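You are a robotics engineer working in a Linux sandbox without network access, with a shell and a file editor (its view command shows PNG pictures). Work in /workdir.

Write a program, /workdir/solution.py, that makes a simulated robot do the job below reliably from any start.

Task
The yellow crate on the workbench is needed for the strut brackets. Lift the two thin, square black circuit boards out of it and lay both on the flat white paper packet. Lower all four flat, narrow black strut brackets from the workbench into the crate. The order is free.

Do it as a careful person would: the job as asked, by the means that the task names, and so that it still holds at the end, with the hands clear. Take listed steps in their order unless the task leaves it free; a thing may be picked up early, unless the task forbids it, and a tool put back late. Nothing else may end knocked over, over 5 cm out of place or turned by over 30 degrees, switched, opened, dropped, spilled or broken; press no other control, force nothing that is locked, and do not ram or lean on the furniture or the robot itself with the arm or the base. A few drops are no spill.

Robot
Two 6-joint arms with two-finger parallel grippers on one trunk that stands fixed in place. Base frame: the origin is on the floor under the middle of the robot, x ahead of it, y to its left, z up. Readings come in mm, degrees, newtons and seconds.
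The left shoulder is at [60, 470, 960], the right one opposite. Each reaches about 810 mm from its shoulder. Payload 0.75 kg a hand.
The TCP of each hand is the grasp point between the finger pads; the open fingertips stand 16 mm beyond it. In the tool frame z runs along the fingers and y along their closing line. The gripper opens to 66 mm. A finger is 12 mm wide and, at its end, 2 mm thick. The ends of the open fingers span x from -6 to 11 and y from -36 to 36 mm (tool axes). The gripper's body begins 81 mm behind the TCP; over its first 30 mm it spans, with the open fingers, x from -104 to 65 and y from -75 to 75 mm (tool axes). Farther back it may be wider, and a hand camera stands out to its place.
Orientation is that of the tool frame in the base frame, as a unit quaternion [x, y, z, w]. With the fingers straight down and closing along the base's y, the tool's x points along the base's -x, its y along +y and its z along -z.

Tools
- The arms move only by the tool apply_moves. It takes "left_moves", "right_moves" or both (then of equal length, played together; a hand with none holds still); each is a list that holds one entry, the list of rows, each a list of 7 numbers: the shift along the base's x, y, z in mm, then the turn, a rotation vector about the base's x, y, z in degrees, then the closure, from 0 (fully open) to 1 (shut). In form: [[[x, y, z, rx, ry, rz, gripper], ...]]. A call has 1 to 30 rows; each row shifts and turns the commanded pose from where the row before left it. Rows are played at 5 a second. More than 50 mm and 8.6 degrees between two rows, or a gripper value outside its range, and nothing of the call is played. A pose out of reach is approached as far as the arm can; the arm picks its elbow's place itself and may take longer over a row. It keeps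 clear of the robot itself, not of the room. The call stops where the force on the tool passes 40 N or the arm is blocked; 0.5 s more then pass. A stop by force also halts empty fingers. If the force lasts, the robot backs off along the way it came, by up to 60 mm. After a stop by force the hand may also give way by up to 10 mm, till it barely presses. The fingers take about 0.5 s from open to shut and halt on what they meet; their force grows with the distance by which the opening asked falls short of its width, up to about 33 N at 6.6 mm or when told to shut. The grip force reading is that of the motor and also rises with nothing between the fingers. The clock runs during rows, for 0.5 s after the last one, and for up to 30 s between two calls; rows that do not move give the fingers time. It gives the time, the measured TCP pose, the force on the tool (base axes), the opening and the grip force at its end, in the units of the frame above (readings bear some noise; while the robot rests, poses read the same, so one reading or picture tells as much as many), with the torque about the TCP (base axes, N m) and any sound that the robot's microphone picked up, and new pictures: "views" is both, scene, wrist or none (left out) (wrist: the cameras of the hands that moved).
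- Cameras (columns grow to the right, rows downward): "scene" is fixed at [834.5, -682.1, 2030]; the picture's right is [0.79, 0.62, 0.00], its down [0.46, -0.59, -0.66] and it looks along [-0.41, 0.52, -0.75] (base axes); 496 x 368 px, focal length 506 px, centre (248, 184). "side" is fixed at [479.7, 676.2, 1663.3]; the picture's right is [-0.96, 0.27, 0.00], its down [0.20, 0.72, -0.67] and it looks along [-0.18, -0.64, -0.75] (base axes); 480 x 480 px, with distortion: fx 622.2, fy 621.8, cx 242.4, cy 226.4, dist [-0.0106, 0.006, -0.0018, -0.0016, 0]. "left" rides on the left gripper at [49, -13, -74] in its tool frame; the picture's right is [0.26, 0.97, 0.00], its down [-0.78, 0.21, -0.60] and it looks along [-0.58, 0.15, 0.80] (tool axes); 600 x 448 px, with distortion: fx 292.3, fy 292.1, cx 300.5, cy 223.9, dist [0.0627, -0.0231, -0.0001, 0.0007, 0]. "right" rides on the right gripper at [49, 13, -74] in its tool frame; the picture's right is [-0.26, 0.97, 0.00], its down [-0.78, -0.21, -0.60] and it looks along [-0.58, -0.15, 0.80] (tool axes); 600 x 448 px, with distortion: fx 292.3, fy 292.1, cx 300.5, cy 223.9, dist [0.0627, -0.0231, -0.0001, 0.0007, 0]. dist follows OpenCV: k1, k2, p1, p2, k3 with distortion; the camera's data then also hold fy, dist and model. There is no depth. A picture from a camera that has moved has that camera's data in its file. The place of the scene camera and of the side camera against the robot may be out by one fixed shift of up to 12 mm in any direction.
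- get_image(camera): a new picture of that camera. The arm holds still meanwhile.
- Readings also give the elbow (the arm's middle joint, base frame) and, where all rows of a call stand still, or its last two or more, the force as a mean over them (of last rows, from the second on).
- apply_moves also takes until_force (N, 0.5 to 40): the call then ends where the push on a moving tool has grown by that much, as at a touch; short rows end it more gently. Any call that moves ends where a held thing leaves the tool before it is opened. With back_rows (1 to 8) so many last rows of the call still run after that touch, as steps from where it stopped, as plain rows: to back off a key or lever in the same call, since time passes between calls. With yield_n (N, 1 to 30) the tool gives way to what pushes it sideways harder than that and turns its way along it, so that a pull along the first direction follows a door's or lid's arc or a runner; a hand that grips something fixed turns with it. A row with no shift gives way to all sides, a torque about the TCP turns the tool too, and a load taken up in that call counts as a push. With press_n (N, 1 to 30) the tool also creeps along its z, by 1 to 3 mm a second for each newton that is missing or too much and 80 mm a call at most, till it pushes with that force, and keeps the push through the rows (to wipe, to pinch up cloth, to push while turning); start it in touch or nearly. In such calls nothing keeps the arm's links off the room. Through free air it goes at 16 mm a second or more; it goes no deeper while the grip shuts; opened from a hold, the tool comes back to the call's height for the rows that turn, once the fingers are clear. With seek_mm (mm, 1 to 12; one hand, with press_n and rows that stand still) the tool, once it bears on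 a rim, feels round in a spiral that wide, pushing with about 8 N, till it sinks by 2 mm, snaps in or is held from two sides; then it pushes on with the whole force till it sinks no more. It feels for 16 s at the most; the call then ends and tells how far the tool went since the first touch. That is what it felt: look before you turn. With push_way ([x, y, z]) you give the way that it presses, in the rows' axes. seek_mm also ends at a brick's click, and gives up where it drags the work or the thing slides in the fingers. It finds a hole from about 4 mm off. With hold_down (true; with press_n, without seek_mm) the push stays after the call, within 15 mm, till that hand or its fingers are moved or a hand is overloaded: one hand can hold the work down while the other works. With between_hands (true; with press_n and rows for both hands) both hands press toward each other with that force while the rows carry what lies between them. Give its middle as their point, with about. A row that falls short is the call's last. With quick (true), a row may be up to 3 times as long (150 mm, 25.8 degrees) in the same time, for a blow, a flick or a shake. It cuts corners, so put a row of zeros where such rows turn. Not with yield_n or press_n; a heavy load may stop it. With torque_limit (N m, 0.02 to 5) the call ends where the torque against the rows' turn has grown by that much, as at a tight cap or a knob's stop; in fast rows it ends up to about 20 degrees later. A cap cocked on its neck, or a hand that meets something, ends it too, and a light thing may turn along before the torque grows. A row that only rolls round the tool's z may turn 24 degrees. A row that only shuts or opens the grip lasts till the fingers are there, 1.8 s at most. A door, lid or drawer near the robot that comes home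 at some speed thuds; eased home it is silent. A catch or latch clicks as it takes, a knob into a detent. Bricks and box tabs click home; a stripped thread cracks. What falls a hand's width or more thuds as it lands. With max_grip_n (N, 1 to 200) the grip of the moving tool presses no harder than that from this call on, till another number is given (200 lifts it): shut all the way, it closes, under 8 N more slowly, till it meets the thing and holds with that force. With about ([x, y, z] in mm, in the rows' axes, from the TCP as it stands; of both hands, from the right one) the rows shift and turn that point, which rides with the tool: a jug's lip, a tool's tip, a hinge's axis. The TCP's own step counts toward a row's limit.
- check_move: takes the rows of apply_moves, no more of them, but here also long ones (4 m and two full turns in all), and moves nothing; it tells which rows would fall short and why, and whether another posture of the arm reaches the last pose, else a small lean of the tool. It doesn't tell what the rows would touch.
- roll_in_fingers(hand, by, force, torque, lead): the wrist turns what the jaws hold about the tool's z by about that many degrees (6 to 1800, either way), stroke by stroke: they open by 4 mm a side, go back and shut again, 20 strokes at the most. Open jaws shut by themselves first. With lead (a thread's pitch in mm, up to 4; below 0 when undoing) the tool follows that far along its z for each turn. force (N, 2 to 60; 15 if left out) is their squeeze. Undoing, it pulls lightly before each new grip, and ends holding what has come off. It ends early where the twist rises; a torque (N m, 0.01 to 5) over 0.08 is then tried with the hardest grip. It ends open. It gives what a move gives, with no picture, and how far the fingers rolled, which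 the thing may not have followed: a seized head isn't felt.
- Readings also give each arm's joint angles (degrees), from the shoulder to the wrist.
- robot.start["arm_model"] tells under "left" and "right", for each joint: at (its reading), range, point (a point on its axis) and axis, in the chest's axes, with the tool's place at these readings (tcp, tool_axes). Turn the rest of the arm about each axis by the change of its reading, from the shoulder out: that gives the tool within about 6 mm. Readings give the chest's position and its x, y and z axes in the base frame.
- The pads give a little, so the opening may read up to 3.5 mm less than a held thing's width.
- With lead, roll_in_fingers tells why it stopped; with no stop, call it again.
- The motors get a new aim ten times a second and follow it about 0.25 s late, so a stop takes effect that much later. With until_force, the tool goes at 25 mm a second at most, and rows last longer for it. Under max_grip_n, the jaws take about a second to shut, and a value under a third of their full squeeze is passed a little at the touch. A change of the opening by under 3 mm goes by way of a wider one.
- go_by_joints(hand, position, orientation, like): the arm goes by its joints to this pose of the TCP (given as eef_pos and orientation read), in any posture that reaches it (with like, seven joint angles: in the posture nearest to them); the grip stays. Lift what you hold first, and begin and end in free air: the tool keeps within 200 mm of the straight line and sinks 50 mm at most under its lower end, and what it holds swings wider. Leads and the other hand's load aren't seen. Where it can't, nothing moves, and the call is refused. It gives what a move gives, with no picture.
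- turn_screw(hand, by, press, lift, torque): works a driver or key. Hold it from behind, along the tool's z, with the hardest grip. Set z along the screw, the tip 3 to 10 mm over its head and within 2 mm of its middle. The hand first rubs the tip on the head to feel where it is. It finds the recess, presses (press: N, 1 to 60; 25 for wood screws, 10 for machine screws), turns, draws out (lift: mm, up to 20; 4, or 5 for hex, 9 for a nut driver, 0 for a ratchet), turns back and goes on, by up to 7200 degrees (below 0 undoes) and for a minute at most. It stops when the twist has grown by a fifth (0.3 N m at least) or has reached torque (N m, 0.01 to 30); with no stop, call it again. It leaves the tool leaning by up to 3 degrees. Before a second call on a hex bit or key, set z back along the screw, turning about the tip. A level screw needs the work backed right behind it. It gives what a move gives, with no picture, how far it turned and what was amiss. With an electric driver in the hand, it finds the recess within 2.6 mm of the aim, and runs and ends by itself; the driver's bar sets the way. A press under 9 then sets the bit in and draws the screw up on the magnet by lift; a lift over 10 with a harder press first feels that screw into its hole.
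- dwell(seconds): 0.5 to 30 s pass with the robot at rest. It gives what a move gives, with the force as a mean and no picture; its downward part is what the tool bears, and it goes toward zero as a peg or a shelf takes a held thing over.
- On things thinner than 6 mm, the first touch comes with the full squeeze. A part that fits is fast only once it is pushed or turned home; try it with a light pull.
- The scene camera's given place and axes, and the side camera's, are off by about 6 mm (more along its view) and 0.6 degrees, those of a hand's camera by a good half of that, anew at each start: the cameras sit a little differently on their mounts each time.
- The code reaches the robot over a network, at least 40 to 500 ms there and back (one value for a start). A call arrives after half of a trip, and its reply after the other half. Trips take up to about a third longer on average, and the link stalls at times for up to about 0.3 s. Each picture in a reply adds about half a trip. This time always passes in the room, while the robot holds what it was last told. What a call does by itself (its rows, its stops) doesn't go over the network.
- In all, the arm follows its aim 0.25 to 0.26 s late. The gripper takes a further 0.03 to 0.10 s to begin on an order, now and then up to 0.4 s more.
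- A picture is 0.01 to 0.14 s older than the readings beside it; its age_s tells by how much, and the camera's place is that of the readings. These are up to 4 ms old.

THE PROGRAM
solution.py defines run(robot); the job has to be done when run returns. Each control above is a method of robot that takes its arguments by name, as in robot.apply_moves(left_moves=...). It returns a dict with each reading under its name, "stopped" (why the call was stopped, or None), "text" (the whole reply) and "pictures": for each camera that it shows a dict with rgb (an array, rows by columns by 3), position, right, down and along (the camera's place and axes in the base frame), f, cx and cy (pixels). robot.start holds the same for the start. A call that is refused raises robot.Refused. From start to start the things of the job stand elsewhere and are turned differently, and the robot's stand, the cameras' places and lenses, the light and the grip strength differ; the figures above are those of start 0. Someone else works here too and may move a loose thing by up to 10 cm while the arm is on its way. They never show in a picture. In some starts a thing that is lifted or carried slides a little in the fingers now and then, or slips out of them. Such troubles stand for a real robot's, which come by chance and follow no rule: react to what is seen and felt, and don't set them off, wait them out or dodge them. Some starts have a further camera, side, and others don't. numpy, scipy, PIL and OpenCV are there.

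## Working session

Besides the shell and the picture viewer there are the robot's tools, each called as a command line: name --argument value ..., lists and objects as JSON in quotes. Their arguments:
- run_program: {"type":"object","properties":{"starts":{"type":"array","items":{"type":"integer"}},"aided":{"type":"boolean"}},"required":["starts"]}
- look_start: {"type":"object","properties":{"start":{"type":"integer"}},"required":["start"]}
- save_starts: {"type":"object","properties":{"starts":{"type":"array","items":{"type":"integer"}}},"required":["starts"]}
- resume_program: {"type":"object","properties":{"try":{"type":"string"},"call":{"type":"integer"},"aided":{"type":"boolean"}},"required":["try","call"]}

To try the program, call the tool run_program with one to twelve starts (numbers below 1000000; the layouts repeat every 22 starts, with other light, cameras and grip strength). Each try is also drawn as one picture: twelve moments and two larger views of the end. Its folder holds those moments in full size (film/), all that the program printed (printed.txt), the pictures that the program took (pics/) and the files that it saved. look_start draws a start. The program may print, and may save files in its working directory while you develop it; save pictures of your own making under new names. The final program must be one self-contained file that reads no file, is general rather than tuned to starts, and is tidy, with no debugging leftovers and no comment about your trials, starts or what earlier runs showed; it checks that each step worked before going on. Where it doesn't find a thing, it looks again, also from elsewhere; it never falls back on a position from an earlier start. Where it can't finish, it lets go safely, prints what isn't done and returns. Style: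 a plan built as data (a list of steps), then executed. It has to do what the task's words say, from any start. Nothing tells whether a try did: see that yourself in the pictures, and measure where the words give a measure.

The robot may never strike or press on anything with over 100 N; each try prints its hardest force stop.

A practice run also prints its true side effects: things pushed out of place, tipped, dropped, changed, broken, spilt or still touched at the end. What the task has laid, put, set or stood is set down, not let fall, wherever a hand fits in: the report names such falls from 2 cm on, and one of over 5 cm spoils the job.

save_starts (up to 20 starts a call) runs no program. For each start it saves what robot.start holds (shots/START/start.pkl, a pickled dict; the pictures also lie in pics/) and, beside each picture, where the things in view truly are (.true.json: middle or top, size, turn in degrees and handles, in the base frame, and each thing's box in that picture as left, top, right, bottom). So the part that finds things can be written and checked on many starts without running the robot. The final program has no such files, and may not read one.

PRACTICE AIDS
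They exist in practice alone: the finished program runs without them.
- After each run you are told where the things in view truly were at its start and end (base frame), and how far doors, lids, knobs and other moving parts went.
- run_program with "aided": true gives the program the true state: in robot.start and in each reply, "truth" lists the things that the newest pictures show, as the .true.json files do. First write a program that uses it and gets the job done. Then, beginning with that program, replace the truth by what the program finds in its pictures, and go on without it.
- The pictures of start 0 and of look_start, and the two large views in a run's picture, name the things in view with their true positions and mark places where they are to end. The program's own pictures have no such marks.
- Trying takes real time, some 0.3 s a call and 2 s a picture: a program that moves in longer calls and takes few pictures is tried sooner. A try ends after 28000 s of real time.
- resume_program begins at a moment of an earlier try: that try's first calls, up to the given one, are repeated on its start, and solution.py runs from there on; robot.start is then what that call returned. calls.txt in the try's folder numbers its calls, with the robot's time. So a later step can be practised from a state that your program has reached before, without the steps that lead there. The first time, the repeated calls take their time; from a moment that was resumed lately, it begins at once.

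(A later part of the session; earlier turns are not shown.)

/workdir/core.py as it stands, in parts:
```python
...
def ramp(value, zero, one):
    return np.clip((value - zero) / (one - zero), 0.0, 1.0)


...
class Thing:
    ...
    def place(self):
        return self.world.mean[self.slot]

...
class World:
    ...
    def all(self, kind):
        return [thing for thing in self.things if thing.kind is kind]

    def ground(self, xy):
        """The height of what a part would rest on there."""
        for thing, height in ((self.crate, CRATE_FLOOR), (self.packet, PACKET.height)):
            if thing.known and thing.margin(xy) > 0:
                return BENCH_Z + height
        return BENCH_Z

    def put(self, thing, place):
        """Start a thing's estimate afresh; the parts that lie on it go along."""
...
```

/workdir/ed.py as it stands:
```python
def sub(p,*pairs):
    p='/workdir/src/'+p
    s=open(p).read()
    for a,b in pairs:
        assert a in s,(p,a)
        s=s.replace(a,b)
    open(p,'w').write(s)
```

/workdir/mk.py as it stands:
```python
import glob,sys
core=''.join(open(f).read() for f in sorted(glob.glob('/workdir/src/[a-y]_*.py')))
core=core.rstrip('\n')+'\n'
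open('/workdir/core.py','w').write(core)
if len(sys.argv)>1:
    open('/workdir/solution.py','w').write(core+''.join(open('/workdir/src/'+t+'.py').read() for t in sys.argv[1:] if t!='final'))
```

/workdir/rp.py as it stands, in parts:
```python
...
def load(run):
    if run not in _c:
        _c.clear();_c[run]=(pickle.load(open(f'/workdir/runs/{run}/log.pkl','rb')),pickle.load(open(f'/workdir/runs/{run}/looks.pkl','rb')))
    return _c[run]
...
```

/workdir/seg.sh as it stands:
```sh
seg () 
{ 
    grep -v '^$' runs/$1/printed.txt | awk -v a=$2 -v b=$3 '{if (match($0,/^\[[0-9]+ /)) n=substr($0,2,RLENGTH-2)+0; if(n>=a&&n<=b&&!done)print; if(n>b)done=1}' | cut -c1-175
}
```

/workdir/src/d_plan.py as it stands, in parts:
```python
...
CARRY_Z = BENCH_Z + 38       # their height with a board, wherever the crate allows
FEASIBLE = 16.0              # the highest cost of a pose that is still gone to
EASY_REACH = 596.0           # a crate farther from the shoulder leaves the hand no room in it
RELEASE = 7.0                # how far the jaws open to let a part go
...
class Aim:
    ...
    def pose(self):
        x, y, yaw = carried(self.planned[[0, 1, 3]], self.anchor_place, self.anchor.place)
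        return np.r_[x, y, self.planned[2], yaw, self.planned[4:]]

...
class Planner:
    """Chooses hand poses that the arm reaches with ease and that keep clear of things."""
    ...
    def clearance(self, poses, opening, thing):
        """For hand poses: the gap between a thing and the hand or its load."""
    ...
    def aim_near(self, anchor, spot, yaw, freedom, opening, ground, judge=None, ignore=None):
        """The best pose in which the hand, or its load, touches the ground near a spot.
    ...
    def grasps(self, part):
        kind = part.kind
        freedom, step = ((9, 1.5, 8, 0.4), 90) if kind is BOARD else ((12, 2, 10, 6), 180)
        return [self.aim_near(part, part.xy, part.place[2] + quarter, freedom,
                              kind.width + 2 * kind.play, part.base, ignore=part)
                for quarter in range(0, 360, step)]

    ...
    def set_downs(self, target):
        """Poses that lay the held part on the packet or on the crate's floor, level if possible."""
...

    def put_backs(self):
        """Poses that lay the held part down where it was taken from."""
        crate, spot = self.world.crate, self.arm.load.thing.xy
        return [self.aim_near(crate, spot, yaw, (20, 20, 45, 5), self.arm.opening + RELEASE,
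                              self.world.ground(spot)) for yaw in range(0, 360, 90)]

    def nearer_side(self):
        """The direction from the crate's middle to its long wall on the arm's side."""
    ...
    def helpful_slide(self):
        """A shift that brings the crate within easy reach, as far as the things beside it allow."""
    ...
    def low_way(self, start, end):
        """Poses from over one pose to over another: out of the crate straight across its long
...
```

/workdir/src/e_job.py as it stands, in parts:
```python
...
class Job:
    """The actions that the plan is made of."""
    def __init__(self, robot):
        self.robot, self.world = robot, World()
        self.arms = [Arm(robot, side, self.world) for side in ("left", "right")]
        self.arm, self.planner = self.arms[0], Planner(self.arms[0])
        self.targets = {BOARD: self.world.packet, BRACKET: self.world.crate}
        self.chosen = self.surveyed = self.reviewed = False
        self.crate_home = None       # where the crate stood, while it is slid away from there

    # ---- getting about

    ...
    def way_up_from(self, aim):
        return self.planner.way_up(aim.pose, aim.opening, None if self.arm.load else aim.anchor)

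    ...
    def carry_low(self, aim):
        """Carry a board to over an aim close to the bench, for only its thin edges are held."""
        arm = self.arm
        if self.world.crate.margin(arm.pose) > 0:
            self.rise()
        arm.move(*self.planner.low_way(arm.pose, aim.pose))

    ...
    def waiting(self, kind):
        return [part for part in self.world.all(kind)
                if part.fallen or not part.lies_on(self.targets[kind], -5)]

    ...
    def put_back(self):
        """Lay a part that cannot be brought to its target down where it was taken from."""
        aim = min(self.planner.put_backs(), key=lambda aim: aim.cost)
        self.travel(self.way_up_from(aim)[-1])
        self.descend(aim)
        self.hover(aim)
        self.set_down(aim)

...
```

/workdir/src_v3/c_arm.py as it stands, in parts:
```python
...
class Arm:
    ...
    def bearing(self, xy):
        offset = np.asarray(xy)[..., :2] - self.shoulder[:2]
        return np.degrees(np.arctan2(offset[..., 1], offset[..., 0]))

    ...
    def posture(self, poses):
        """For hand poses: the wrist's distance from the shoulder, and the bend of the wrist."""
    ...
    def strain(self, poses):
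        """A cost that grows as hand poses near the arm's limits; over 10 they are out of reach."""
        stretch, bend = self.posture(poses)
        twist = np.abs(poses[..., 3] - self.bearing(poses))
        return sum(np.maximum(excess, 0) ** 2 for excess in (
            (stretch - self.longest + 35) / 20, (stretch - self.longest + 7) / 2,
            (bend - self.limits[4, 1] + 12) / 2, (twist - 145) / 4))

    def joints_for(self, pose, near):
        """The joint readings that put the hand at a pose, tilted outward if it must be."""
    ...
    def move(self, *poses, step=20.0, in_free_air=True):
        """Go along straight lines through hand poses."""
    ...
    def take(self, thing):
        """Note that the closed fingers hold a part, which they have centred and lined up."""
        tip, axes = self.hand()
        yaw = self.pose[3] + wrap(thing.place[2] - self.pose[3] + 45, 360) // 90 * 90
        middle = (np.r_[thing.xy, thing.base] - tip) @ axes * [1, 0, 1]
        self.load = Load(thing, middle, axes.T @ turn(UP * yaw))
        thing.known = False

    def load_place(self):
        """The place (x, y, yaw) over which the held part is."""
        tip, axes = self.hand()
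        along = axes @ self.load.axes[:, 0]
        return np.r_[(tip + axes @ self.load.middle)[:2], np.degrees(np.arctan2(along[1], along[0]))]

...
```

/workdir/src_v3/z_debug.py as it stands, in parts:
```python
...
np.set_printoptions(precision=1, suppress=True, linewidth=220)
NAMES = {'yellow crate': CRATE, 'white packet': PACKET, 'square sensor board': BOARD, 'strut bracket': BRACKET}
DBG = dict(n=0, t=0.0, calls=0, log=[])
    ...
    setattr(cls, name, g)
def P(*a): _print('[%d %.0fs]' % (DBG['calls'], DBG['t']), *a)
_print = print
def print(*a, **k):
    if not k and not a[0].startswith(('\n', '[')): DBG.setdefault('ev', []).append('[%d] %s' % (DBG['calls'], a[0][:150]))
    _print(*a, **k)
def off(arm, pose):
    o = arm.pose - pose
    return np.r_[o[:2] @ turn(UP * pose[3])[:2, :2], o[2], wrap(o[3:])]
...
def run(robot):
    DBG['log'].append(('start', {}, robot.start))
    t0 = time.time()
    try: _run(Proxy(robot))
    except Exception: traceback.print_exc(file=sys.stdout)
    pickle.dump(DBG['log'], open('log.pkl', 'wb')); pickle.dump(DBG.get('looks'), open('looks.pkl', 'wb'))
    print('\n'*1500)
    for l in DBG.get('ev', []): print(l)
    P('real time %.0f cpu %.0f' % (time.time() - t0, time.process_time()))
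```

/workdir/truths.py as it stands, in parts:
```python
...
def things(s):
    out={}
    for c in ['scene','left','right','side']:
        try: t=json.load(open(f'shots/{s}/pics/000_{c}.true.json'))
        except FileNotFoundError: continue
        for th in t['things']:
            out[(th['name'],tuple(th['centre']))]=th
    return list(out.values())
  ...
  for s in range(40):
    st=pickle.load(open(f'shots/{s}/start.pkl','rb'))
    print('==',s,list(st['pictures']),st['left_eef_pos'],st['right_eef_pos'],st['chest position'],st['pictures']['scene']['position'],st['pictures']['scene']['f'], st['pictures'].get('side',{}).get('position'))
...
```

```bash
cd /workdir; cat > /tmp/e2.py <<'EOF'
import sys; sys.path.insert(0,'/workdir')
from ed import sub
sub('c_arm.py',
('''        """A cost that grows as hand poses near the arm's limits; over 10 they are out of reach."""
        stretch, bend = self.posture(poses)
        twist = np.abs(poses[..., 3] - self.bearing(poses))
        return sum(np.maximum(excess, 0) ** 2 for excess in (
            (stretch - self.longest + 35) / 20, (stretch - self.longest + 7) / 2,
            (bend - self.limits[4, 1] + 12) / 2, (twist - 145) / 4))
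''','''        """A cost that grows as hand poses near the arm's limits. Near full stretch the elbow's
        friction also reads as a force that may stop a move."""
        stretch, bend = self.posture(poses)
        beyond, twist = stretch - self.longest, np.abs(poses[..., 3] - self.bearing(poses))
        excesses = (beyond + 35) / 20, (beyond + 7) / 2, (bend - self.limits[4, 1] + 12) / 2, (twist - 145) / 4
        return 3 * ramp(beyond, -23, -8) + sum(np.maximum(excess, 0) ** 2 for excess in excesses)
'''))
sub('d_plan.py',("FEASIBLE = 16.0","FEASIBLE = 18.0"))
sub('e_job.py',("arm.move(*self.planner.low_way(arm.pose, aim.pose))","arm.move(*self.planner.low_way(arm.pose, self.way_up_from(aim)[2]))"))
EOF
python3 /tmp/e2.py; python3 mk.py final; cat > t25.py <<'EOF'
# offline plan of the whole job from the truth: stretch, lean and clearance
import pickle,sys,importlib,numpy as np
C=importlib.import_module(sys.argv[1])
from truths import things
NAMES={'yellow crate':'crate','white packet':'packet','square sensor board':'board','strut bracket':'bracket'}
class R: pass
for s in map(int,sys.argv[2:]):
    st=pickle.load(open(f'shots/{s}/start.pkl','rb'));r=R();r.start=st;T=things(s)
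    job=C.Job(r);w=job.world
    for k in C.KINDS:
        for t,x in zip(w.all(k),[x for x in T if NAMES.get(x['name'])==k.name]):
            t.place[:]=[*x['centre'][:2],x['yaw']+(0 if k is C.BRACKET else 90)];t.known=True
    if not all(t.known for t in w.things): print(s,'incomplete');continue
    places=np.array([t.xy for t in w.things])
    arm=min(job.arms,key=lambda a:np.linalg.norm(places-a.shoulder[:2],axis=1).max());job.arm=arm;job.planner=P=C.Planner(arm)
    sl=P.helpful_slide()
    if np.linalg.norm(sl)>=12: w.put(w.crate,w.crate.place+[*sl,0])
    out=[]
    def rep(aim):
        way=np.array(job.way_up_from(aim));ig=None if arm.load else aim.anchor
        out.append('%.0f/%d/%d/%d/%d'%(aim.cost,aim.pose[4],arm.posture(aim.pose)[0],arm.posture(way)[0].max(),min(P.clearance(way,aim.opening,w.crate).min(),99)))
    for k in (C.BOARD,C.BOARD,C.BRACKET,C.BRACKET,C.BRACKET,C.BRACKET):
        aim=min([a for p in job.waiting(k) for a in P.grasps(p)],key=lambda a:a.cost);rep(aim)
        arm.joints=arm.joints_for(aim.pose,arm.joints_for(arm.rest_pose,arm.joints));arm.opening=k.width-1;part=aim.anchor;arm.take(part)
        aim=min(P.set_downs(job.targets[k]),key=lambda a:a.cost);rep(aim)
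        arm.joints=arm.joints_for(aim.pose,arm.joints);w.put(part,arm.load_place());arm.load=None
    print('%2d'%s,' '.join(out[:4]),'|',' '.join(out[5::2]))
EOF
(python3 t25.py core_v3 $(seq 0 21) > /tmp/a.txt &  python3 t25.py core $(seq 0 21) > /tmp/b.txt; wait); paste -d'\n' /tmp/a.txt /tmp/b.txt
```

```text
 0 3/11/393/436/3 0/10/526/559/75 3/11/396/439/3 0/10/467/504/43 | 1/7/392/435/5 1/8/398/436/6 1/9/403/445/6 2/9/393/437/5
 0 3/11/393/436/3 0/10/526/559/75 3/11/396/439/3 0/10/467/504/43 | 1/7/392/435/5 1/8/398/436/6 1/9/403/445/6 2/9/393/437/5
 1 3/11/563/571/3 1/16/571/571/40 3/4/547/569/3 5/20/584/584/86 | 0/8/567/572/5 1/7/546/568/6 2/2/552/568/5 7/10/563/569/5
 1 3/11/563/571/3 1/16/571/571/40 3/4/547/569/3 5/22/577/577/68 | 0/8/567/572/5 1/7/546/568/6 2/2/552/568/5 7/10/563/569/5
 2 3/11/570/579/3 0/10/565/570/55 3/4/557/568/3 1/13/575/575/29 | 1/10/569/573/5 1/4/555/570/5 1/5/557/567/6 6/13/565/570/5
 2 3/11/570/574/3 0/10/565/570/55 3/4/557/568/3 1/13/575/575/29 | 1/10/569/573/5 1/4/555/570/5 1/5/557/567/6 6/13/565/570/5
 3 3/11/570/579/3 1/15/571/571/76 3/4/557/568/3 2/15/577/577/26 | 1/10/568/573/5 1/4/555/569/5 1/5/557/570/6 6/13/564/570/5
 3 3/11/570/574/3 1/15/571/571/76 3/4/557/568/3 2/15/576/576/25 | 1/10/568/573/5 1/4/555/569/5 1/5/557/570/6 6/13/564/570/5
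 4 3/11/532/565/3 0/9/550/569/54 3/4/518/552/3 0/8/569/570/34 | 0/7/540/570/5 1/7/541/568/6 1/2/515/549/5 2/1/518/552/5
 4 3/11/532/565/3 0/9/550/569/54 3/4/518/552/3 0/8/569/570/34 | 0/7/540/570/5 1/7/541/568/6 1/2/515/549/5 2/1/518/552/5
 5 3/11/570/579/3 0/9/540/570/99 3/4/557/568/3 0/6/566/570/65 | 1/10/569/573/5 1/4/555/570/5 1/5/557/567/6 6/13/565/570/5
 5 3/11/570/574/3 0/9/540/570/99 3/4/557/568/3 0/6/566/570/65 | 1/10/569/573/5 1/4/555/570/5 1/5/557/567/6 6/13/565/570/5
 6 3/11/570/578/3 0/13/568/568/31 3/4/557/568/3 4/21/582/582/49 | 1/10/568/573/5 1/7/558/568/6 2/2/562/571/5 7/11/566/570/6
 6 3/11/570/574/3 0/12/567/570/29 3/4/557/568/3 4/22/576/576/51 | 1/10/568/573/5 1/7/558/568/6 2/2/561/570/5 7/10/568/573/6
 7 3/11/570/579/3 0/9/564/568/46 3/4/557/568/3 3/17/579/579/58 | 1/10/569/573/5 1/4/555/570/5 1/5/557/570/6 6/13/565/570/5
 7 3/11/570/574/3 0/9/564/568/46 3/4/557/568/3 3/18/575/575/58 | 1/10/569/573/5 1/4/555/570/5 1/5/557/570/6 6/13/565/570/5
 8 4/7/584/588/3 3/19/579/579/81 5/18/590/594/3 3/25/580/580/37 | 1/8/577/582/5 2/9/571/571/5 5/13/588/588/5 9/6/575/575/5
 8 5/11/578/582/2 2/21/575/575/79 8/19/587/591/3 3/26/576/576/34 | 2/10/576/576/6 3/7/581/581/4 6/17/576/576/5 8/9/575/575/5
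 9 3/11/570/579/3 0/10/554/569/99 3/4/557/568/3 0/7/565/569/85 | 1/10/569/573/5 1/4/555/570/5 1/5/557/567/6 6/13/565/570/5
 9 3/11/570/574/3 0/10/554/569/99 3/4/557/568/3 0/7/565/569/85 | 1/10/569/573/5 1/4/555/570/5 1/5/557/567/6 6/13/565/570/5
10 3/11/570/579/3 0/9/514/548/99 3/4/557/568/3 0/9/568/570/99 | 1/10/569/573/5 1/4/555/570/5 1/5/557/570/6 6/13/565/570/5
10 3/11/570/574/3 0/9/514/548/99 3/4/557/568/3 0/9/568/570/99 | 1/10/569/573/5 1/4/555/570/5 1/5/557/570/6 6/13/565/570/5
11 3/11/570/579/3 0/11/570/570/61 3/4/557/568/3 3/16/580/580/37 | 1/10/569/573/5 1/4/555/570/5 1/5/557/567/6 6/13/565/570/5
11 3/11/570/574/3 0/11/568/568/59 3/4/557/568/3 3/17/576/576/33 | 1/10/569/573/5 1/4/555/570/5 1/5/557/567/6 6/13/565/570/5
12 4/7/577/581/3 2/17/577/577/56 4/17/584/592/3 1/20/573/573/99 | 1/8/571/575/5 2/3/580/580/5 3/16/584/584/6 7/22/578/582/3
12 4/9/576/580/3 2/17/575/575/55 6/19/581/585/3 1/20/573/573/99 | 1/8/571/575/5 2/9/573/573/5 5/18/578/578/4 7/24/574/574/1
13 3/11/570/578/3 0/9/549/570/99 3/4/557/568/3 0/7/566/570/99 | 1/10/568/573/5 1/7/558/568/6 2/2/562/571/5 7/11/566/570/6
13 3/11/570/574/3 0/9/549/570/99 3/4/557/568/3 0/7/566/570/99 | 1/10/568/573/5 1/7/558/568/6 2/2/561/570/5 7/10/568/572/6
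14 3/11/570/578/3 0/12/567/570/54 3/4/557/568/3 2/14/576/576/99 | 1/10/568/572/5 1/4/555/569/5 1/5/557/569/6 6/13/564/570/5
14 3/11/570/574/3 0/13/566/570/55 3/4/557/568/3 2/14/576/576/99 | 1/10/568/572/5 1/4/555/569/5 1/5/557/569/6 6/13/564/570/5
15 3/11/504/539/3 0/10/496/531/99 3/4/492/528/3 0/6/524/558/47 | 1/7/511/545/5 1/7/518/546/5 1/2/490/525/5 2/0/498/532/5
15 3/11/504/539/3 0/10/496/531/99 3/4/492/528/3 0/6/524/558/47 | 1/7/511/545/5 1/7/518/546/5 1/2/490/525/5 2/0/498/532/5
16 3/11/532/565/3 0/10/542/568/99 3/4/518/552/3 0/6/558/568/81 | 0/7/540/570/5 1/5/514/548/6 1/7/543/570/6 2/1/518/551/5
16 3/11/532/565/3 0/10/542/568/99 3/4/518/552/3 0/6/558/568/81 | 0/7/540/570/5 1/5/514/548/6 1/7/543/570/6 2/1/518/551/5
17 3/11/570/579/3 0/12/570/570/39 3/4/557/568/3 3/17/579/579/64 | 1/10/568/573/5 1/4/555/569/5 1/5/557/570/6 6/13/564/570/5
17 3/11/570/574/3 0/12/570/570/39 3/4/557/568/3 3/18/576/576/92 | 1/10/568/573/5 1/4/555/569/5 1/5/557/570/6 6/13/564/570/5
18 3/11/570/578/3 0/13/570/570/68 3/4/557/568/3 3/18/582/582/46 | 1/10/568/573/5 1/4/555/569/5 1/5/557/569/6 6/13/564/570/5
18 3/11/570/574/3 0/13/570/570/69 3/4/557/568/3 4/19/576/576/48 | 1/10/568/573/5 1/4/555/569/5 1/5/557/569/6 6/13/564/570/5
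19 4/7/578/582/3 0/9/568/570/99 4/17/584/592/3 1/16/569/570/54 | 1/8/571/575/5 2/7/576/576/5 4/15/590/590/5 8/4/580/580/5
19 4/9/577/581/3 0/9/566/570/99 6/19/581/585/3 1/17/568/568/54 | 1/9/570/574/5 1/6/574/574/6 5/18/578/578/4 7/24/574/574/1
20 3/11/570/578/3 0/10/566/570/36 3/4/557/568/3 2/14/577/577/24 | 1/10/568/573/5 1/4/555/569/5 1/5/557/569/6 6/13/564/570/5
20 3/11/570/574/3 0/10/566/570/36 3/4/557/568/3 2/13/576/576/23 | 1/10/568/573/5 1/4/555/569/5 1/5/557/569/6 6/13/564/570/5
21 3/11/563/571/3 0/11/565/570/76 3/4/547/569/3 3/17/580/580/99 | 0/8/567/571/5 1/7/546/568/6 2/2/552/568/5 7/10/562/570/5
21 3/11/563/571/3 0/11/565/570/76 3/4/547/569/3 3/18/576/576/99 | 0/8/567/571/5 1/7/546/568/6 2/2/552/568/5 7/10/562/570/5
```

```bash
cd /workdir; cat > /tmp/e3.py <<'EOF'
import sys; sys.path.insert(0,'/workdir')
from ed import sub
sub('z_debug.py',
('''def P(*a): _print('[%d %.0fs]' % (DBG['calls'], DBG['t']), *a)
_print = print
def print(*a, **k):
    if not k and not a[0].startswith(('\\n', '[')): DBG.setdefault('ev', []).append('[%d] %s' % (DBG['calls'], a[0][:150]))
    _print(*a, **k)
''','''def P(*a):
    with open('debug.txt', 'a') as f: _print('[%d %.0fs]' % (DBG['calls'], DBG['t']), *a, file=f)
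_print = print
def print(*a, **k):
    P('>>>', *a); _print('[%d] %s' % (DBG['calls'], a[0][:130]))
'''),
('''    print('\\n'*1500)
    for l in DBG.get('ev', []): print(l)
''',''))
EOF
python3 /tmp/e3.py; sed -i 's/printed.txt/debug.txt/' seg.sh; cat > src/z_back.py <<'EOF'


# ================= test of the way out: no set-down is possible
_sd = Planner.set_downs
def _no(self, target):
    aims = _sd(self, target)
    for a in aims: a.cost += 100
    return aims
Planner.set_downs = _no
_mp = make_plan
def make_plan(job):
    plan = _mp(job)
    for s in plan:
        if s.attempts == 8: s.attempts = 1
    return plan
EOF
python3 mk.py z_debug z_back
```

```text
(no output)
```

run_program --starts '[19]'

```text
start 19: the program ran to its end; ended at 157 s after 82 calls; force stops 0; side effects: none; picture: runs/028_start19/film.png
truly, at the start (base frame, mm): square sensor board middle [414.0, -20.0, 907.0], turned -90.0 degrees; white packet middle [601.0, -222.0, 902.0], turned 176.0 degrees; square sensor board middle [465.0, -20.0, 908.0], turned -90.0 degrees; strut bracket middle [477.0, -153.0, 904.0], turned 141.0 degrees; yellow crate middle [439.0, -20.0, 936.0], turned -90.0 degrees; strut bracket middle [522.0, -140.0, 904.0], turned -126.0 degrees; strut bracket middle [520.0, -183.0, 904.0], turned -127.0 degrees; strut bracket middle [469.0, -206.0, 904.0], turned -124.0 degrees; nut bag middle [598.0, 34.0, 909.0], turned -63.0 degrees
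truly, at the end (base frame, mm): square sensor board middle [413.0, -21.0, 906.0], turned -89.0 degrees; white packet middle [601.0, -222.0, 902.0], turned 176.0 degrees; square sensor board middle [463.0, -19.0, 906.0], turned -89.0 degrees; strut bracket middle [477.0, -153.0, 904.0], turned 141.0 degrees; yellow crate middle [437.0, -20.0, 935.0], turned -89.0 degrees; strut bracket middle [522.0, -140.0, 904.0], turned -126.0 degrees; strut bracket middle [520.0, -183.0, 904.0], turned -127.0 degrees; strut bracket middle [465.0, -207.0, 904.0], turned -173.0 degrees; hex driver middle [422.0, -757.0, 909.0], turned 73.0 degrees
[26] lay board 1 on the packet: the hand has no room at the packet
[28] lay board 2 on the packet: the hand has no room at the packet
[54] lower bracket 1 into the crate: the hand has no room at the crate
[57] lower bracket 2 into the crate: the hand has no room at the crate
[60] lower bracket 3 into the crate: the hand has no room at the crate
[63] lower bracket 4 into the crate: the hand has no room at the crate
[82] Not done: lay board 1 on the packet; lay board 2 on the packet; lower bracket 1 into the crate; lower bracket 2 into the crate; lo
```

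```bash
cd /workdir; cat > /tmp/e4.py <<'EOF'
import sys; sys.path.insert(0,'/workdir')
from ed import sub
sub('d_plan.py',
('''    def put_backs(self):
        """Poses that lay the held part down where it was taken from."""
        crate, spot = self.world.crate, self.arm.load.thing.xy
        return [self.aim_near(crate, spot, yaw, (20, 20, 45, 5), self.arm.opening + RELEASE,
                              self.world.ground(spot)) for yaw in range(0, 360, 90)]

''',''))
sub('e_job.py',
('''        aim = min(self.planner.put_backs(), key=lambda aim: aim.cost)
''','''        aim = self.last_grasp
'''),
('''        self.reviewed = False

    def drag_free''','''        self.last_grasp, self.reviewed = aim, False

    def drag_free'''),
('''        self.crate_home = None       # where the crate stood, while it is slid away from there
''','''        self.crate_home = None       # where the crate stood, while it is slid away from there
        self.last_grasp = None
'''))
EOF
python3 /tmp/e4.py; python3 mk.py z_debug
```

```text
(no output)
```

run_program --starts '[46,47,48,49,50,51,52,53,54,55,56,63]'

```text
start 46: the program ran to its end; ended at 386 s after 186 calls; force stops 0; side effects: none; picture: runs/029_start46/film.png
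truly, at the start (base frame, mm): square sensor board middle [364.0, -20.0, 907.0], turned -90.0 degrees; white packet middle [566.0, -156.0, 902.0], turned -179.0 degrees; square sensor board middle [415.0, -20.0, 908.0], turned -90.0 degrees; strut bracket middle [427.0, -153.0, 904.0], turned 141.0 degrees; yellow crate middle [389.0, -20.0, 936.0], turned -90.0 degrees; strut bracket middle [472.0, -140.0, 904.0], turned -126.0 degrees; strut bracket middle [470.0, -184.0, 904.0], turned -127.0 degrees; strut bracket middle [419.0, -207.0, 904.0], turned -124.0 degrees; nut bag middle [548.0, 34.0, 909.0], turned -63.0 degrees
truly, at the end (base frame, mm): square sensor board middle [558.0, -131.0, 907.0], turned -75.0 degrees; white packet middle [567.0, -158.0, 902.0], turned -179.0 degrees; square sensor board middle [569.0, -189.0, 907.0], turned -81.0 degrees; strut bracket middle [427.0, 6.0, 908.0], turned -178.0 degrees; yellow crate middle [389.0, -14.0, 935.0], turned -89.0 degrees; strut bracket middle [358.0, -32.0, 908.0], turned -178.0 degrees; strut bracket middle [371.0, -1.0, 908.0], turned -176.0 degrees; strut bracket middle [419.0, -25.0, 908.0], turned -180.0 degrees; hex driver middle [372.0, -757.0, 909.0], turned 73.0 degrees; hex driver middle [489.0, -766.0, 908.0], turned 4.0 degrees
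[186] The job is done.

start 47: the program ran to its end; ended at 313 s after 180 calls; force stops 0; side effects: none; picture: runs/029_start47/film.png
truly, at the start (base frame, mm): square sensor board middle [364.0, -20.0, 907.0], turned -90.0 degrees; white packet middle [588.0, -145.0, 902.0], turned 19.0 degrees; square sensor board middle [415.0, -20.0, 908.0], turned -90.0 degrees; strut bracket middle [427.0, -153.0, 904.0], turned 141.0 degrees; yellow crate middle [389.0, -20.0, 936.0], turned -90.0 degrees; strut bracket middle [472.0, -140.0, 904.0], turned -126.0 degrees; strut bracket middle [470.0, -184.0, 904.0], turned -127.0 degrees; strut bracket middle [419.0, -207.0, 904.0], turned -124.0 degrees; nut bag middle [548.0, 34.0, 909.0], turned -63.0 degrees
truly, at the end (base frame, mm): square sensor board middle [569.0, -123.0, 907.0], turned -62.0 degrees; white packet middle [589.0, -145.0, 902.0], turned 19.0 degrees; square sensor board middle [595.0, -175.0, 907.0], turned -69.0 degrees; strut bracket middle [421.0, -24.0, 917.0], turned -177.0 degrees; yellow crate middle [388.0, -16.0, 935.0], turned -87.0 degrees; strut bracket middle [357.0, -31.0, 908.0], turned -177.0 degrees; strut bracket middle [369.0, -2.0, 908.0], turned -178.0 degrees; strut bracket middle [418.0, -24.0, 908.0], turned -177.0 degrees; hex driver middle [372.0, -757.0, 909.0], turned 73.0 degrees; hex driver middle [489.0, -766.0, 908.0], turned 4.0 degrees
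[180] The job is done.

start 48: the program ran to its end; ended at 606 s after 330 calls; force stops 0; side effects: square sensor board was let fall 3 cm into its place; picture: runs/029_start48/film.png
truly, at the start (base frame, mm): square sensor board middle [364.0, -70.0, 907.0], turned -90.0 degrees; white packet middle [565.0, -202.0, 902.0], turned -173.0 degrees; square sensor board middle [415.0, -70.0, 908.0], turned -90.0 degrees; strut bracket middle [427.0, -203.0, 904.0], turned 141.0 degrees; yellow crate middle [389.0, -70.0, 936.0], turned -90.0 degrees; strut bracket middle [472.0, -190.0, 904.0], turned -126.0 degrees; strut bracket middle [470.0, -233.0, 904.0], turned -127.0 degrees; strut bracket middle [419.0, -256.0, 904.0], turned -124.0 degrees
truly, at the end (base frame, mm): square sensor board middle [569.0, -233.0, 907.0], turned -78.0 degrees; white packet middle [565.0, -203.0, 902.0], turned -173.0 degrees; square sensor board middle [451.0, -183.0, 902.0], turned -86.0 degrees; strut bracket middle [355.0, -89.0, 908.0], turned 179.0 degrees; yellow crate middle [388.0, -70.0, 935.0], turned -90.0 degrees; strut bracket middle [421.0, -52.0, 908.0], turned -142.0 degrees; strut bracket middle [365.0, -56.0, 908.0], turned -175.0 degrees; strut bracket middle [419.0, -86.0, 908.0], turned 179.0 degrees; cap screw middle [438.0, -782.0, 902.0], turned 111.0 degrees
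[27] lay board 1 on the packet: stopped in row 15 (right hand): the held thing left the tool; the commanded pose is now the measured on
[47] lay board 1 on the packet: stopped in row 2 (right hand): the held thing left the tool; the commanded pose is now the measured one
[92] lay board 2 on the packet: a finger came down on something beside the board
[103] lay board 2 on the packet: a finger came down on something beside the board
[114] lay board 2 on the packet: a finger came down on something beside the board
[126] lay board 2 on the packet: a finger came down on something beside the board
[137] lay board 2 on the packet: a finger came down on something beside the board
[148] lay board 2 on the packet: a finger came down on something beside the board
[159] lay board 2 on the packet: a finger came down on something beside the board
[199] lay board 2 on the packet: a finger came down on something beside the board
[243] lower bracket 2 into the crate: a finger came down on something beside the bracket
[330] Not done: lay board 2 on the packet

start 49: the program ran to its end; ended at 302 s after 185 calls; force stops 0; side effects: none; picture: runs/029_start49/film.png
truly, at the start (base frame, mm): square sensor board middle [364.0, -20.0, 907.0], turned -90.0 degrees; white packet middle [563.0, -225.0, 902.0], turned 9.0 degrees; square sensor board middle [415.0, -20.0, 908.0], turned -90.0 degrees; strut bracket middle [427.0, -153.0, 904.0], turned 141.0 degrees; yellow crate middle [389.0, -20.0, 936.0], turned -90.0 degrees; strut bracket middle [472.0, -140.0, 904.0], turned -126.0 degrees; strut bracket middle [470.0, -183.0, 904.0], turned -127.0 degrees; strut bracket middle [419.0, -206.0, 904.0], turned -124.0 degrees; nut bag middle [548.0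, 34.0, 909.0], turned -63.0 degrees
truly, at the end (base frame, mm): square sensor board middle [559.0, -195.0, 907.0], turned -76.0 degrees; white packet middle [563.0, -226.0, 902.0], turned 9.0 degrees; square sensor board middle [566.0, -257.0, 907.0], turned -78.0 degrees; strut bracket middle [419.0, -23.0, 917.0], turned -176.0 degrees; yellow crate middle [388.0, -14.0, 935.0], turned -89.0 degrees; strut bracket middle [353.0, -31.0, 908.0], turned -179.0 degrees; strut bracket middle [366.0, 0.0, 908.0], turned -177.0 degrees; strut bracket middle [422.0, -25.0, 908.0], turned -176.0 degrees; hex driver middle [372.0, -757.0, 909.0], turned 73.0 degrees; hex driver middle [489.0, -765.0, 908.0], turned 4.0 degrees; cap screw middle [445.0, -813.0, 915.0], turned 55.0 degrees
[185] The job is done.

start 50: the program ran to its end; ended at 341 s after 190 calls; force stops 0; side effects: none; picture: runs/029_start50/film.png
truly, at the start (base frame, mm): square sensor board middle [364.0, -20.0, 907.0], turned -90.0 degrees; white packet middle [587.0, -134.0, 902.0], turned -73.0 degrees; square sensor board middle [415.0, -20.0, 908.0], turned -90.0 degrees; strut bracket middle [427.0, -153.0, 904.0], turned 141.0 degrees; yellow crate middle [389.0, -20.0, 936.0], turned -90.0 degrees; strut bracket middle [472.0, -140.0, 904.0], turned -126.0 degrees; strut bracket middle [470.0, -184.0, 904.0], turned -127.0 degrees; strut bracket middle [419.0, -207.0, 904.0], turned -124.0 degrees
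truly, at the end (base frame, mm): square sensor board middle [606.0, -134.0, 907.0], turned -67.0 degrees; white packet middle [588.0, -135.0, 902.0], turned -73.0 degrees; square sensor board middle [559.0, -145.0, 907.0], turned -70.0 degrees; strut bracket middle [421.0, -32.0, 908.0], turned -178.0 degrees; yellow crate middle [387.0, -20.0, 935.0], turned -87.0 degrees; strut bracket middle [355.0, -6.0, 908.0], turned -175.0 degrees; strut bracket middle [419.0, -4.0, 908.0], turned -173.0 degrees; strut bracket middle [363.0, -32.0, 908.0], turned -175.0 degrees; hex driver middle [372.0, -757.0, 909.0], turned 73.0 degrees; hex driver middle [489.0, -766.0, 908.0], turned 4.0 degrees
[190] The job is done.

start 51: the program ran to its end; ended at 313 s after 183 calls; force stops 0; side effects: none; picture: runs/029_start51/film.png
truly, at the start (base frame, mm): square sensor board middle [364.0, -20.0, 907.0], turned -90.0 degrees; white packet middle [580.0, -156.0, 902.0], turned 108.0 degrees; square sensor board middle [415.0, -20.0, 908.0], turned -90.0 degrees; strut bracket middle [427.0, -153.0, 904.0], turned 141.0 degrees; yellow crate middle [389.0, -20.0, 936.0], turned -90.0 degrees; strut bracket middle [472.0, -140.0, 904.0], turned -126.0 degrees; strut bracket middle [470.0, -183.0, 904.0], turned -127.0 degrees; strut bracket middle [419.0, -206.0, 904.0], turned -124.0 degrees; nut bag middle [548.0, 34.0, 909.0], turned -63.0 degrees
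truly, at the end (base frame, mm): square sensor board middle [593.0, -148.0, 907.0], turned -69.0 degrees; white packet middle [579.0, -153.0, 902.0], turned 108.0 degrees; square sensor board middle [549.0, -163.0, 907.0], turned -69.0 degrees; strut bracket middle [420.0, -28.0, 917.0], turned 180.0 degrees; yellow crate middle [387.0, -17.0, 935.0], turned -89.0 degrees; strut bracket middle [356.0, -36.0, 908.0], turned -179.0 degrees; strut bracket middle [368.0, -5.0, 908.0], turned -175.0 degrees; strut bracket middle [419.0, -33.0, 908.0], turned 180.0 degrees; hex driver middle [372.0, -757.0, 909.0], turned 73.0 degrees; hex driver middle [489.0, -765.0, 908.0], turned 4.0 degrees; cap screw middle [447.0, -798.0, 919.0], turned -84.0 degrees; cap screw middle [445.0, -813.0, 915.0], turned 55.0 degrees; cap screw middle [451.0, -820.0, 920.0], turned 82.0 degrees
[183] The job is done.

start 52: the program ran to its end; ended at 372 s after 210 calls; force stops 0; side effects: none; picture: runs/029_start52/film.png
truly, at the start (base frame, mm): square sensor board middle [414.0, 30.0, 907.0], turned -90.0 degrees; white packet middle [635.0, -160.0, 902.0], turned -172.0 degrees; square sensor board middle [465.0, 30.0, 908.0], turned -90.0 degrees; strut bracket middle [477.0, -103.0, 904.0], turned 141.0 degrees; yellow crate middle [439.0, 30.0, 936.0], turned -90.0 degrees; strut bracket middle [522.0, -90.0, 904.0], turned -126.0 degrees; strut bracket middle [520.0, -134.0, 904.0], turned -127.0 degrees; strut bracket middle [469.0, -157.0, 904.0], turned -124.0 degrees
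truly, at the end (base frame, mm): square sensor board middle [627.0, -196.0, 907.0], turned -74.0 degrees; white packet middle [637.0, -164.0, 902.0], turned -172.0 degrees; square sensor board middle [619.0, -140.0, 907.0], turned -69.0 degrees; strut bracket middle [422.0, 17.0, 917.0], turned 3.0 degrees; yellow crate middle [440.0, 28.0, 935.0], turned -89.0 degrees; strut bracket middle [473.0, 35.0, 908.0], turned -93.0 degrees; strut bracket middle [420.0, 19.0, 908.0], turned -176.0 degrees; strut bracket middle [419.0, 42.0, 908.0], turned -176.0 degrees; hex driver middle [422.0, -707.0, 909.0], turned 73.0 degrees; hex driver middle [539.0, -716.0, 908.0], turned 4.0 degrees; screw drawer middle [538.0, -757.0, 923.0], turned -76.0 degrees
[210] The job is done.

start 53: the program ran to its end; ended at 320 s after 189 calls; force stops 0; side effects: none; picture: runs/029_start53/film.png
truly, at the start (base frame, mm): square sensor board middle [364.0, -20.0, 907.0], turned -90.0 degrees; white packet middle [575.0, -228.0, 902.0], turned -155.0 degrees; square sensor board middle [415.0, -20.0, 908.0], turned -90.0 degrees; strut bracket middle [427.0, -153.0, 904.0], turned 141.0 degrees; yellow crate middle [389.0, -20.0, 936.0], turned -90.0 degrees; strut bracket middle [472.0, -140.0, 904.0], turned -126.0 degrees; strut bracket middle [470.0, -184.0, 904.0], turned -127.0 degrees; strut bracket middle [419.0, -207.0, 904.0], turned -124.0 degrees
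truly, at the end (base frame, mm): square sensor board middle [583.0, -256.0, 907.0], turned -66.0 degrees; white packet middle [574.0, -226.0, 902.0], turned -155.0 degrees; square sensor board middle [565.0, -198.0, 907.0], turned -63.0 degrees; strut bracket middle [422.0, -2.0, 908.0], turned -180.0 degrees; yellow crate middle [388.0, -21.0, 935.0], turned -89.0 degrees; strut bracket middle [358.0, -40.0, 908.0], turned -178.0 degrees; strut bracket middle [367.0, -12.0, 908.0], turned -179.0 degrees; strut bracket middle [418.0, -34.0, 908.0], turned -179.0 degrees; hex driver middle [372.0, -757.0, 909.0], turned 73.0 degrees; hex driver middle [489.0, -766.0, 908.0], turned 4.0 degrees
[189] The job is done.

start 54: the program ran to its end; ended at 390 s after 190 calls; force stops 0; side effects: none; picture: runs/029_start54/film.png
truly, at the start (base frame, mm): square sensor board middle [364.0, -20.0, 907.0], turned -90.0 degrees; white packet middle [569.0, -250.0, 902.0], turned -81.0 degrees; square sensor board middle [415.0, -20.0, 908.0], turned -90.0 degrees; strut bracket middle [427.0, -153.0, 904.0], turned 141.0 degrees; yellow crate middle [389.0, -20.0, 936.0], turned -90.0 degrees; strut bracket middle [472.0, -140.0, 904.0], turned -126.0 degrees; strut bracket middle [470.0, -183.0, 904.0], turned -127.0 degrees; strut bracket middle [419.0, -206.0, 904.0], turned -124.0 degrees; nut bag middle [548.0, 34.0, 909.0], turned -63.0 degrees
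truly, at the end (base frame, mm): square sensor board middle [594.0, -247.0, 907.0], turned -77.0 degrees; white packet middle [570.0, -251.0, 902.0], turned -81.0 degrees; square sensor board middle [539.0, -255.0, 907.0], turned -78.0 degrees; strut bracket middle [419.0, -5.0, 908.0], turned -176.0 degrees; yellow crate middle [388.0, -20.0, 935.0], turned -87.0 degrees; strut bracket middle [358.0, -5.0, 908.0], turned -173.0 degrees; strut bracket middle [356.0, -36.0, 908.0], turned -176.0 degrees; strut bracket middle [419.0, -31.0, 908.0], turned -176.0 degrees; hex driver middle [372.0, -757.0, 909.0], turned 73.0 degrees; hex driver middle [489.0, -765.0, 908.0], turned 4.0 degrees
[190] The job is done.

start 55: the program ran to its end; ended at 342 s after 185 calls; force stops 0; side effects: none; picture: runs/029_start55/film.png
truly, at the start (base frame, mm): square sensor board middle [364.0, -20.0, 907.0], turned -90.0 degrees; white packet middle [570.0, -138.0, 902.0], turned 166.0 degrees; square sensor board middle [415.0, -20.0, 908.0], turned -90.0 degrees; strut bracket middle [427.0, -153.0, 904.0], turned 141.0 degrees; yellow crate middle [389.0, -20.0, 936.0], turned -90.0 degrees; strut bracket middle [472.0, -140.0, 904.0], turned -126.0 degrees; strut bracket middle [470.0, -184.0, 904.0], turned -127.0 degrees; strut bracket middle [419.0, -207.0, 904.0], turned -124.0 degrees; nut bag middle [548.0, 34.0, 909.0], turned -63.0 degrees
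truly, at the end (base frame, mm): square sensor board middle [566.0, -112.0, 907.0], turned -77.0 degrees; white packet middle [571.0, -138.0, 902.0], turned 167.0 degrees; square sensor board middle [560.0, -167.0, 907.0], turned -92.0 degrees; strut bracket middle [419.0, -35.0, 917.0], turned 178.0 degrees; yellow crate middle [387.0, -22.0, 935.0], turned -89.0 degrees; strut bracket middle [356.0, -38.0, 908.0], turned -178.0 degrees; strut bracket middle [369.0, -8.0, 908.0], turned -175.0 degrees; strut bracket middle [416.0, -37.0, 908.0], turned -179.0 degrees; hex driver middle [372.0, -757.0, 909.0], turned 73.0 degrees; hex driver middle [489.0, -766.0, 908.0], turned 4.0 degrees
[185] The job is done.

start 56: the program ran to its end; ended at 316 s after 187 calls; force stops 0; side effects: none; picture: runs/029_start56/film.png
truly, at the start (base frame, mm): square sensor board middle [414.0, -20.0, 907.0], turned -90.0 degrees; white packet middle [627.0, -188.0, 902.0], turned -148.0 degrees; square sensor board middle [465.0, -20.0, 908.0], turned -90.0 degrees; strut bracket middle [477.0, -153.0, 904.0], turned 141.0 degrees; yellow crate middle [439.0, -20.0, 936.0], turned -90.0 degrees; strut bracket middle [522.0, -140.0, 904.0], turned -126.0 degrees; strut bracket middle [520.0, -184.0, 904.0], turned -127.0 degrees; strut bracket middle [469.0, -207.0, 904.0], turned -124.0 degrees; nut bag middle [598.0, 34.0, 909.0], turned -63.0 degrees
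truly, at the end (base frame, mm): square sensor board middle [599.0, -167.0, 907.0], turned -60.0 degrees; white packet middle [627.0, -187.0, 902.0], turned -148.0 degrees; square sensor board middle [630.0, -220.0, 907.0], turned -63.0 degrees; strut bracket middle [475.0, -33.0, 908.0], turned 179.0 degrees; yellow crate middle [437.0, -20.0, 935.0], turned -89.0 degrees; strut bracket middle [413.0, -1.0, 908.0], turned -180.0 degrees; strut bracket middle [468.0, -3.0, 908.0], turned -165.0 degrees; strut bracket middle [417.0, -32.0, 908.0], turned 179.0 degrees; hex driver middle [422.0, -757.0, 909.0], turned 73.0 degrees; hex driver middle [539.0, -766.0, 908.0], turned 4.0 degrees
[187] The job is done.

start 63: the program ran to its end; ended at 364 s after 179 calls; force stops 0; side effects: none; picture: runs/029_start63/film.png
truly, at the start (base frame, mm): square sensor board middle [414.0, -20.0, 907.0], turned -90.0 degrees; white packet middle [601.0, -222.0, 902.0], turned 176.0 degrees; square sensor board middle [465.0, -20.0, 908.0], turned -90.0 degrees; strut bracket middle [477.0, -153.0, 904.0], turned 141.0 degrees; yellow crate middle [439.0, -20.0, 936.0], turned -90.0 degrees; strut bracket middle [522.0, -140.0, 904.0], turned -126.0 degrees; strut bracket middle [520.0, -184.0, 904.0], turned -127.0 degrees; strut bracket middle [469.0, -207.0, 904.0], turned -124.0 degrees
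truly, at the end (base frame, mm): square sensor board middle [593.0, -253.0, 907.0], turned -92.0 degrees; white packet middle [601.0, -222.0, 902.0], turned 176.0 degrees; square sensor board middle [591.0, -192.0, 907.0], turned -83.0 degrees; strut bracket middle [475.0, -38.0, 908.0], turned 179.0 degrees; yellow crate middle [439.0, -22.0, 935.0], turned -88.0 degrees; strut bracket middle [408.0, -4.0, 908.0], turned -178.0 degrees; strut bracket middle [471.0, -5.0, 908.0], turned -170.0 degrees; strut bracket middle [417.0, -34.0, 908.0], turned -178.0 degrees; hex driver middle [422.0, -757.0, 909.0], turned 73.0 degrees; hex driver middle [539.0, -766.0, 908.0], turned 4.0 degrees
[179] The job is done.
```

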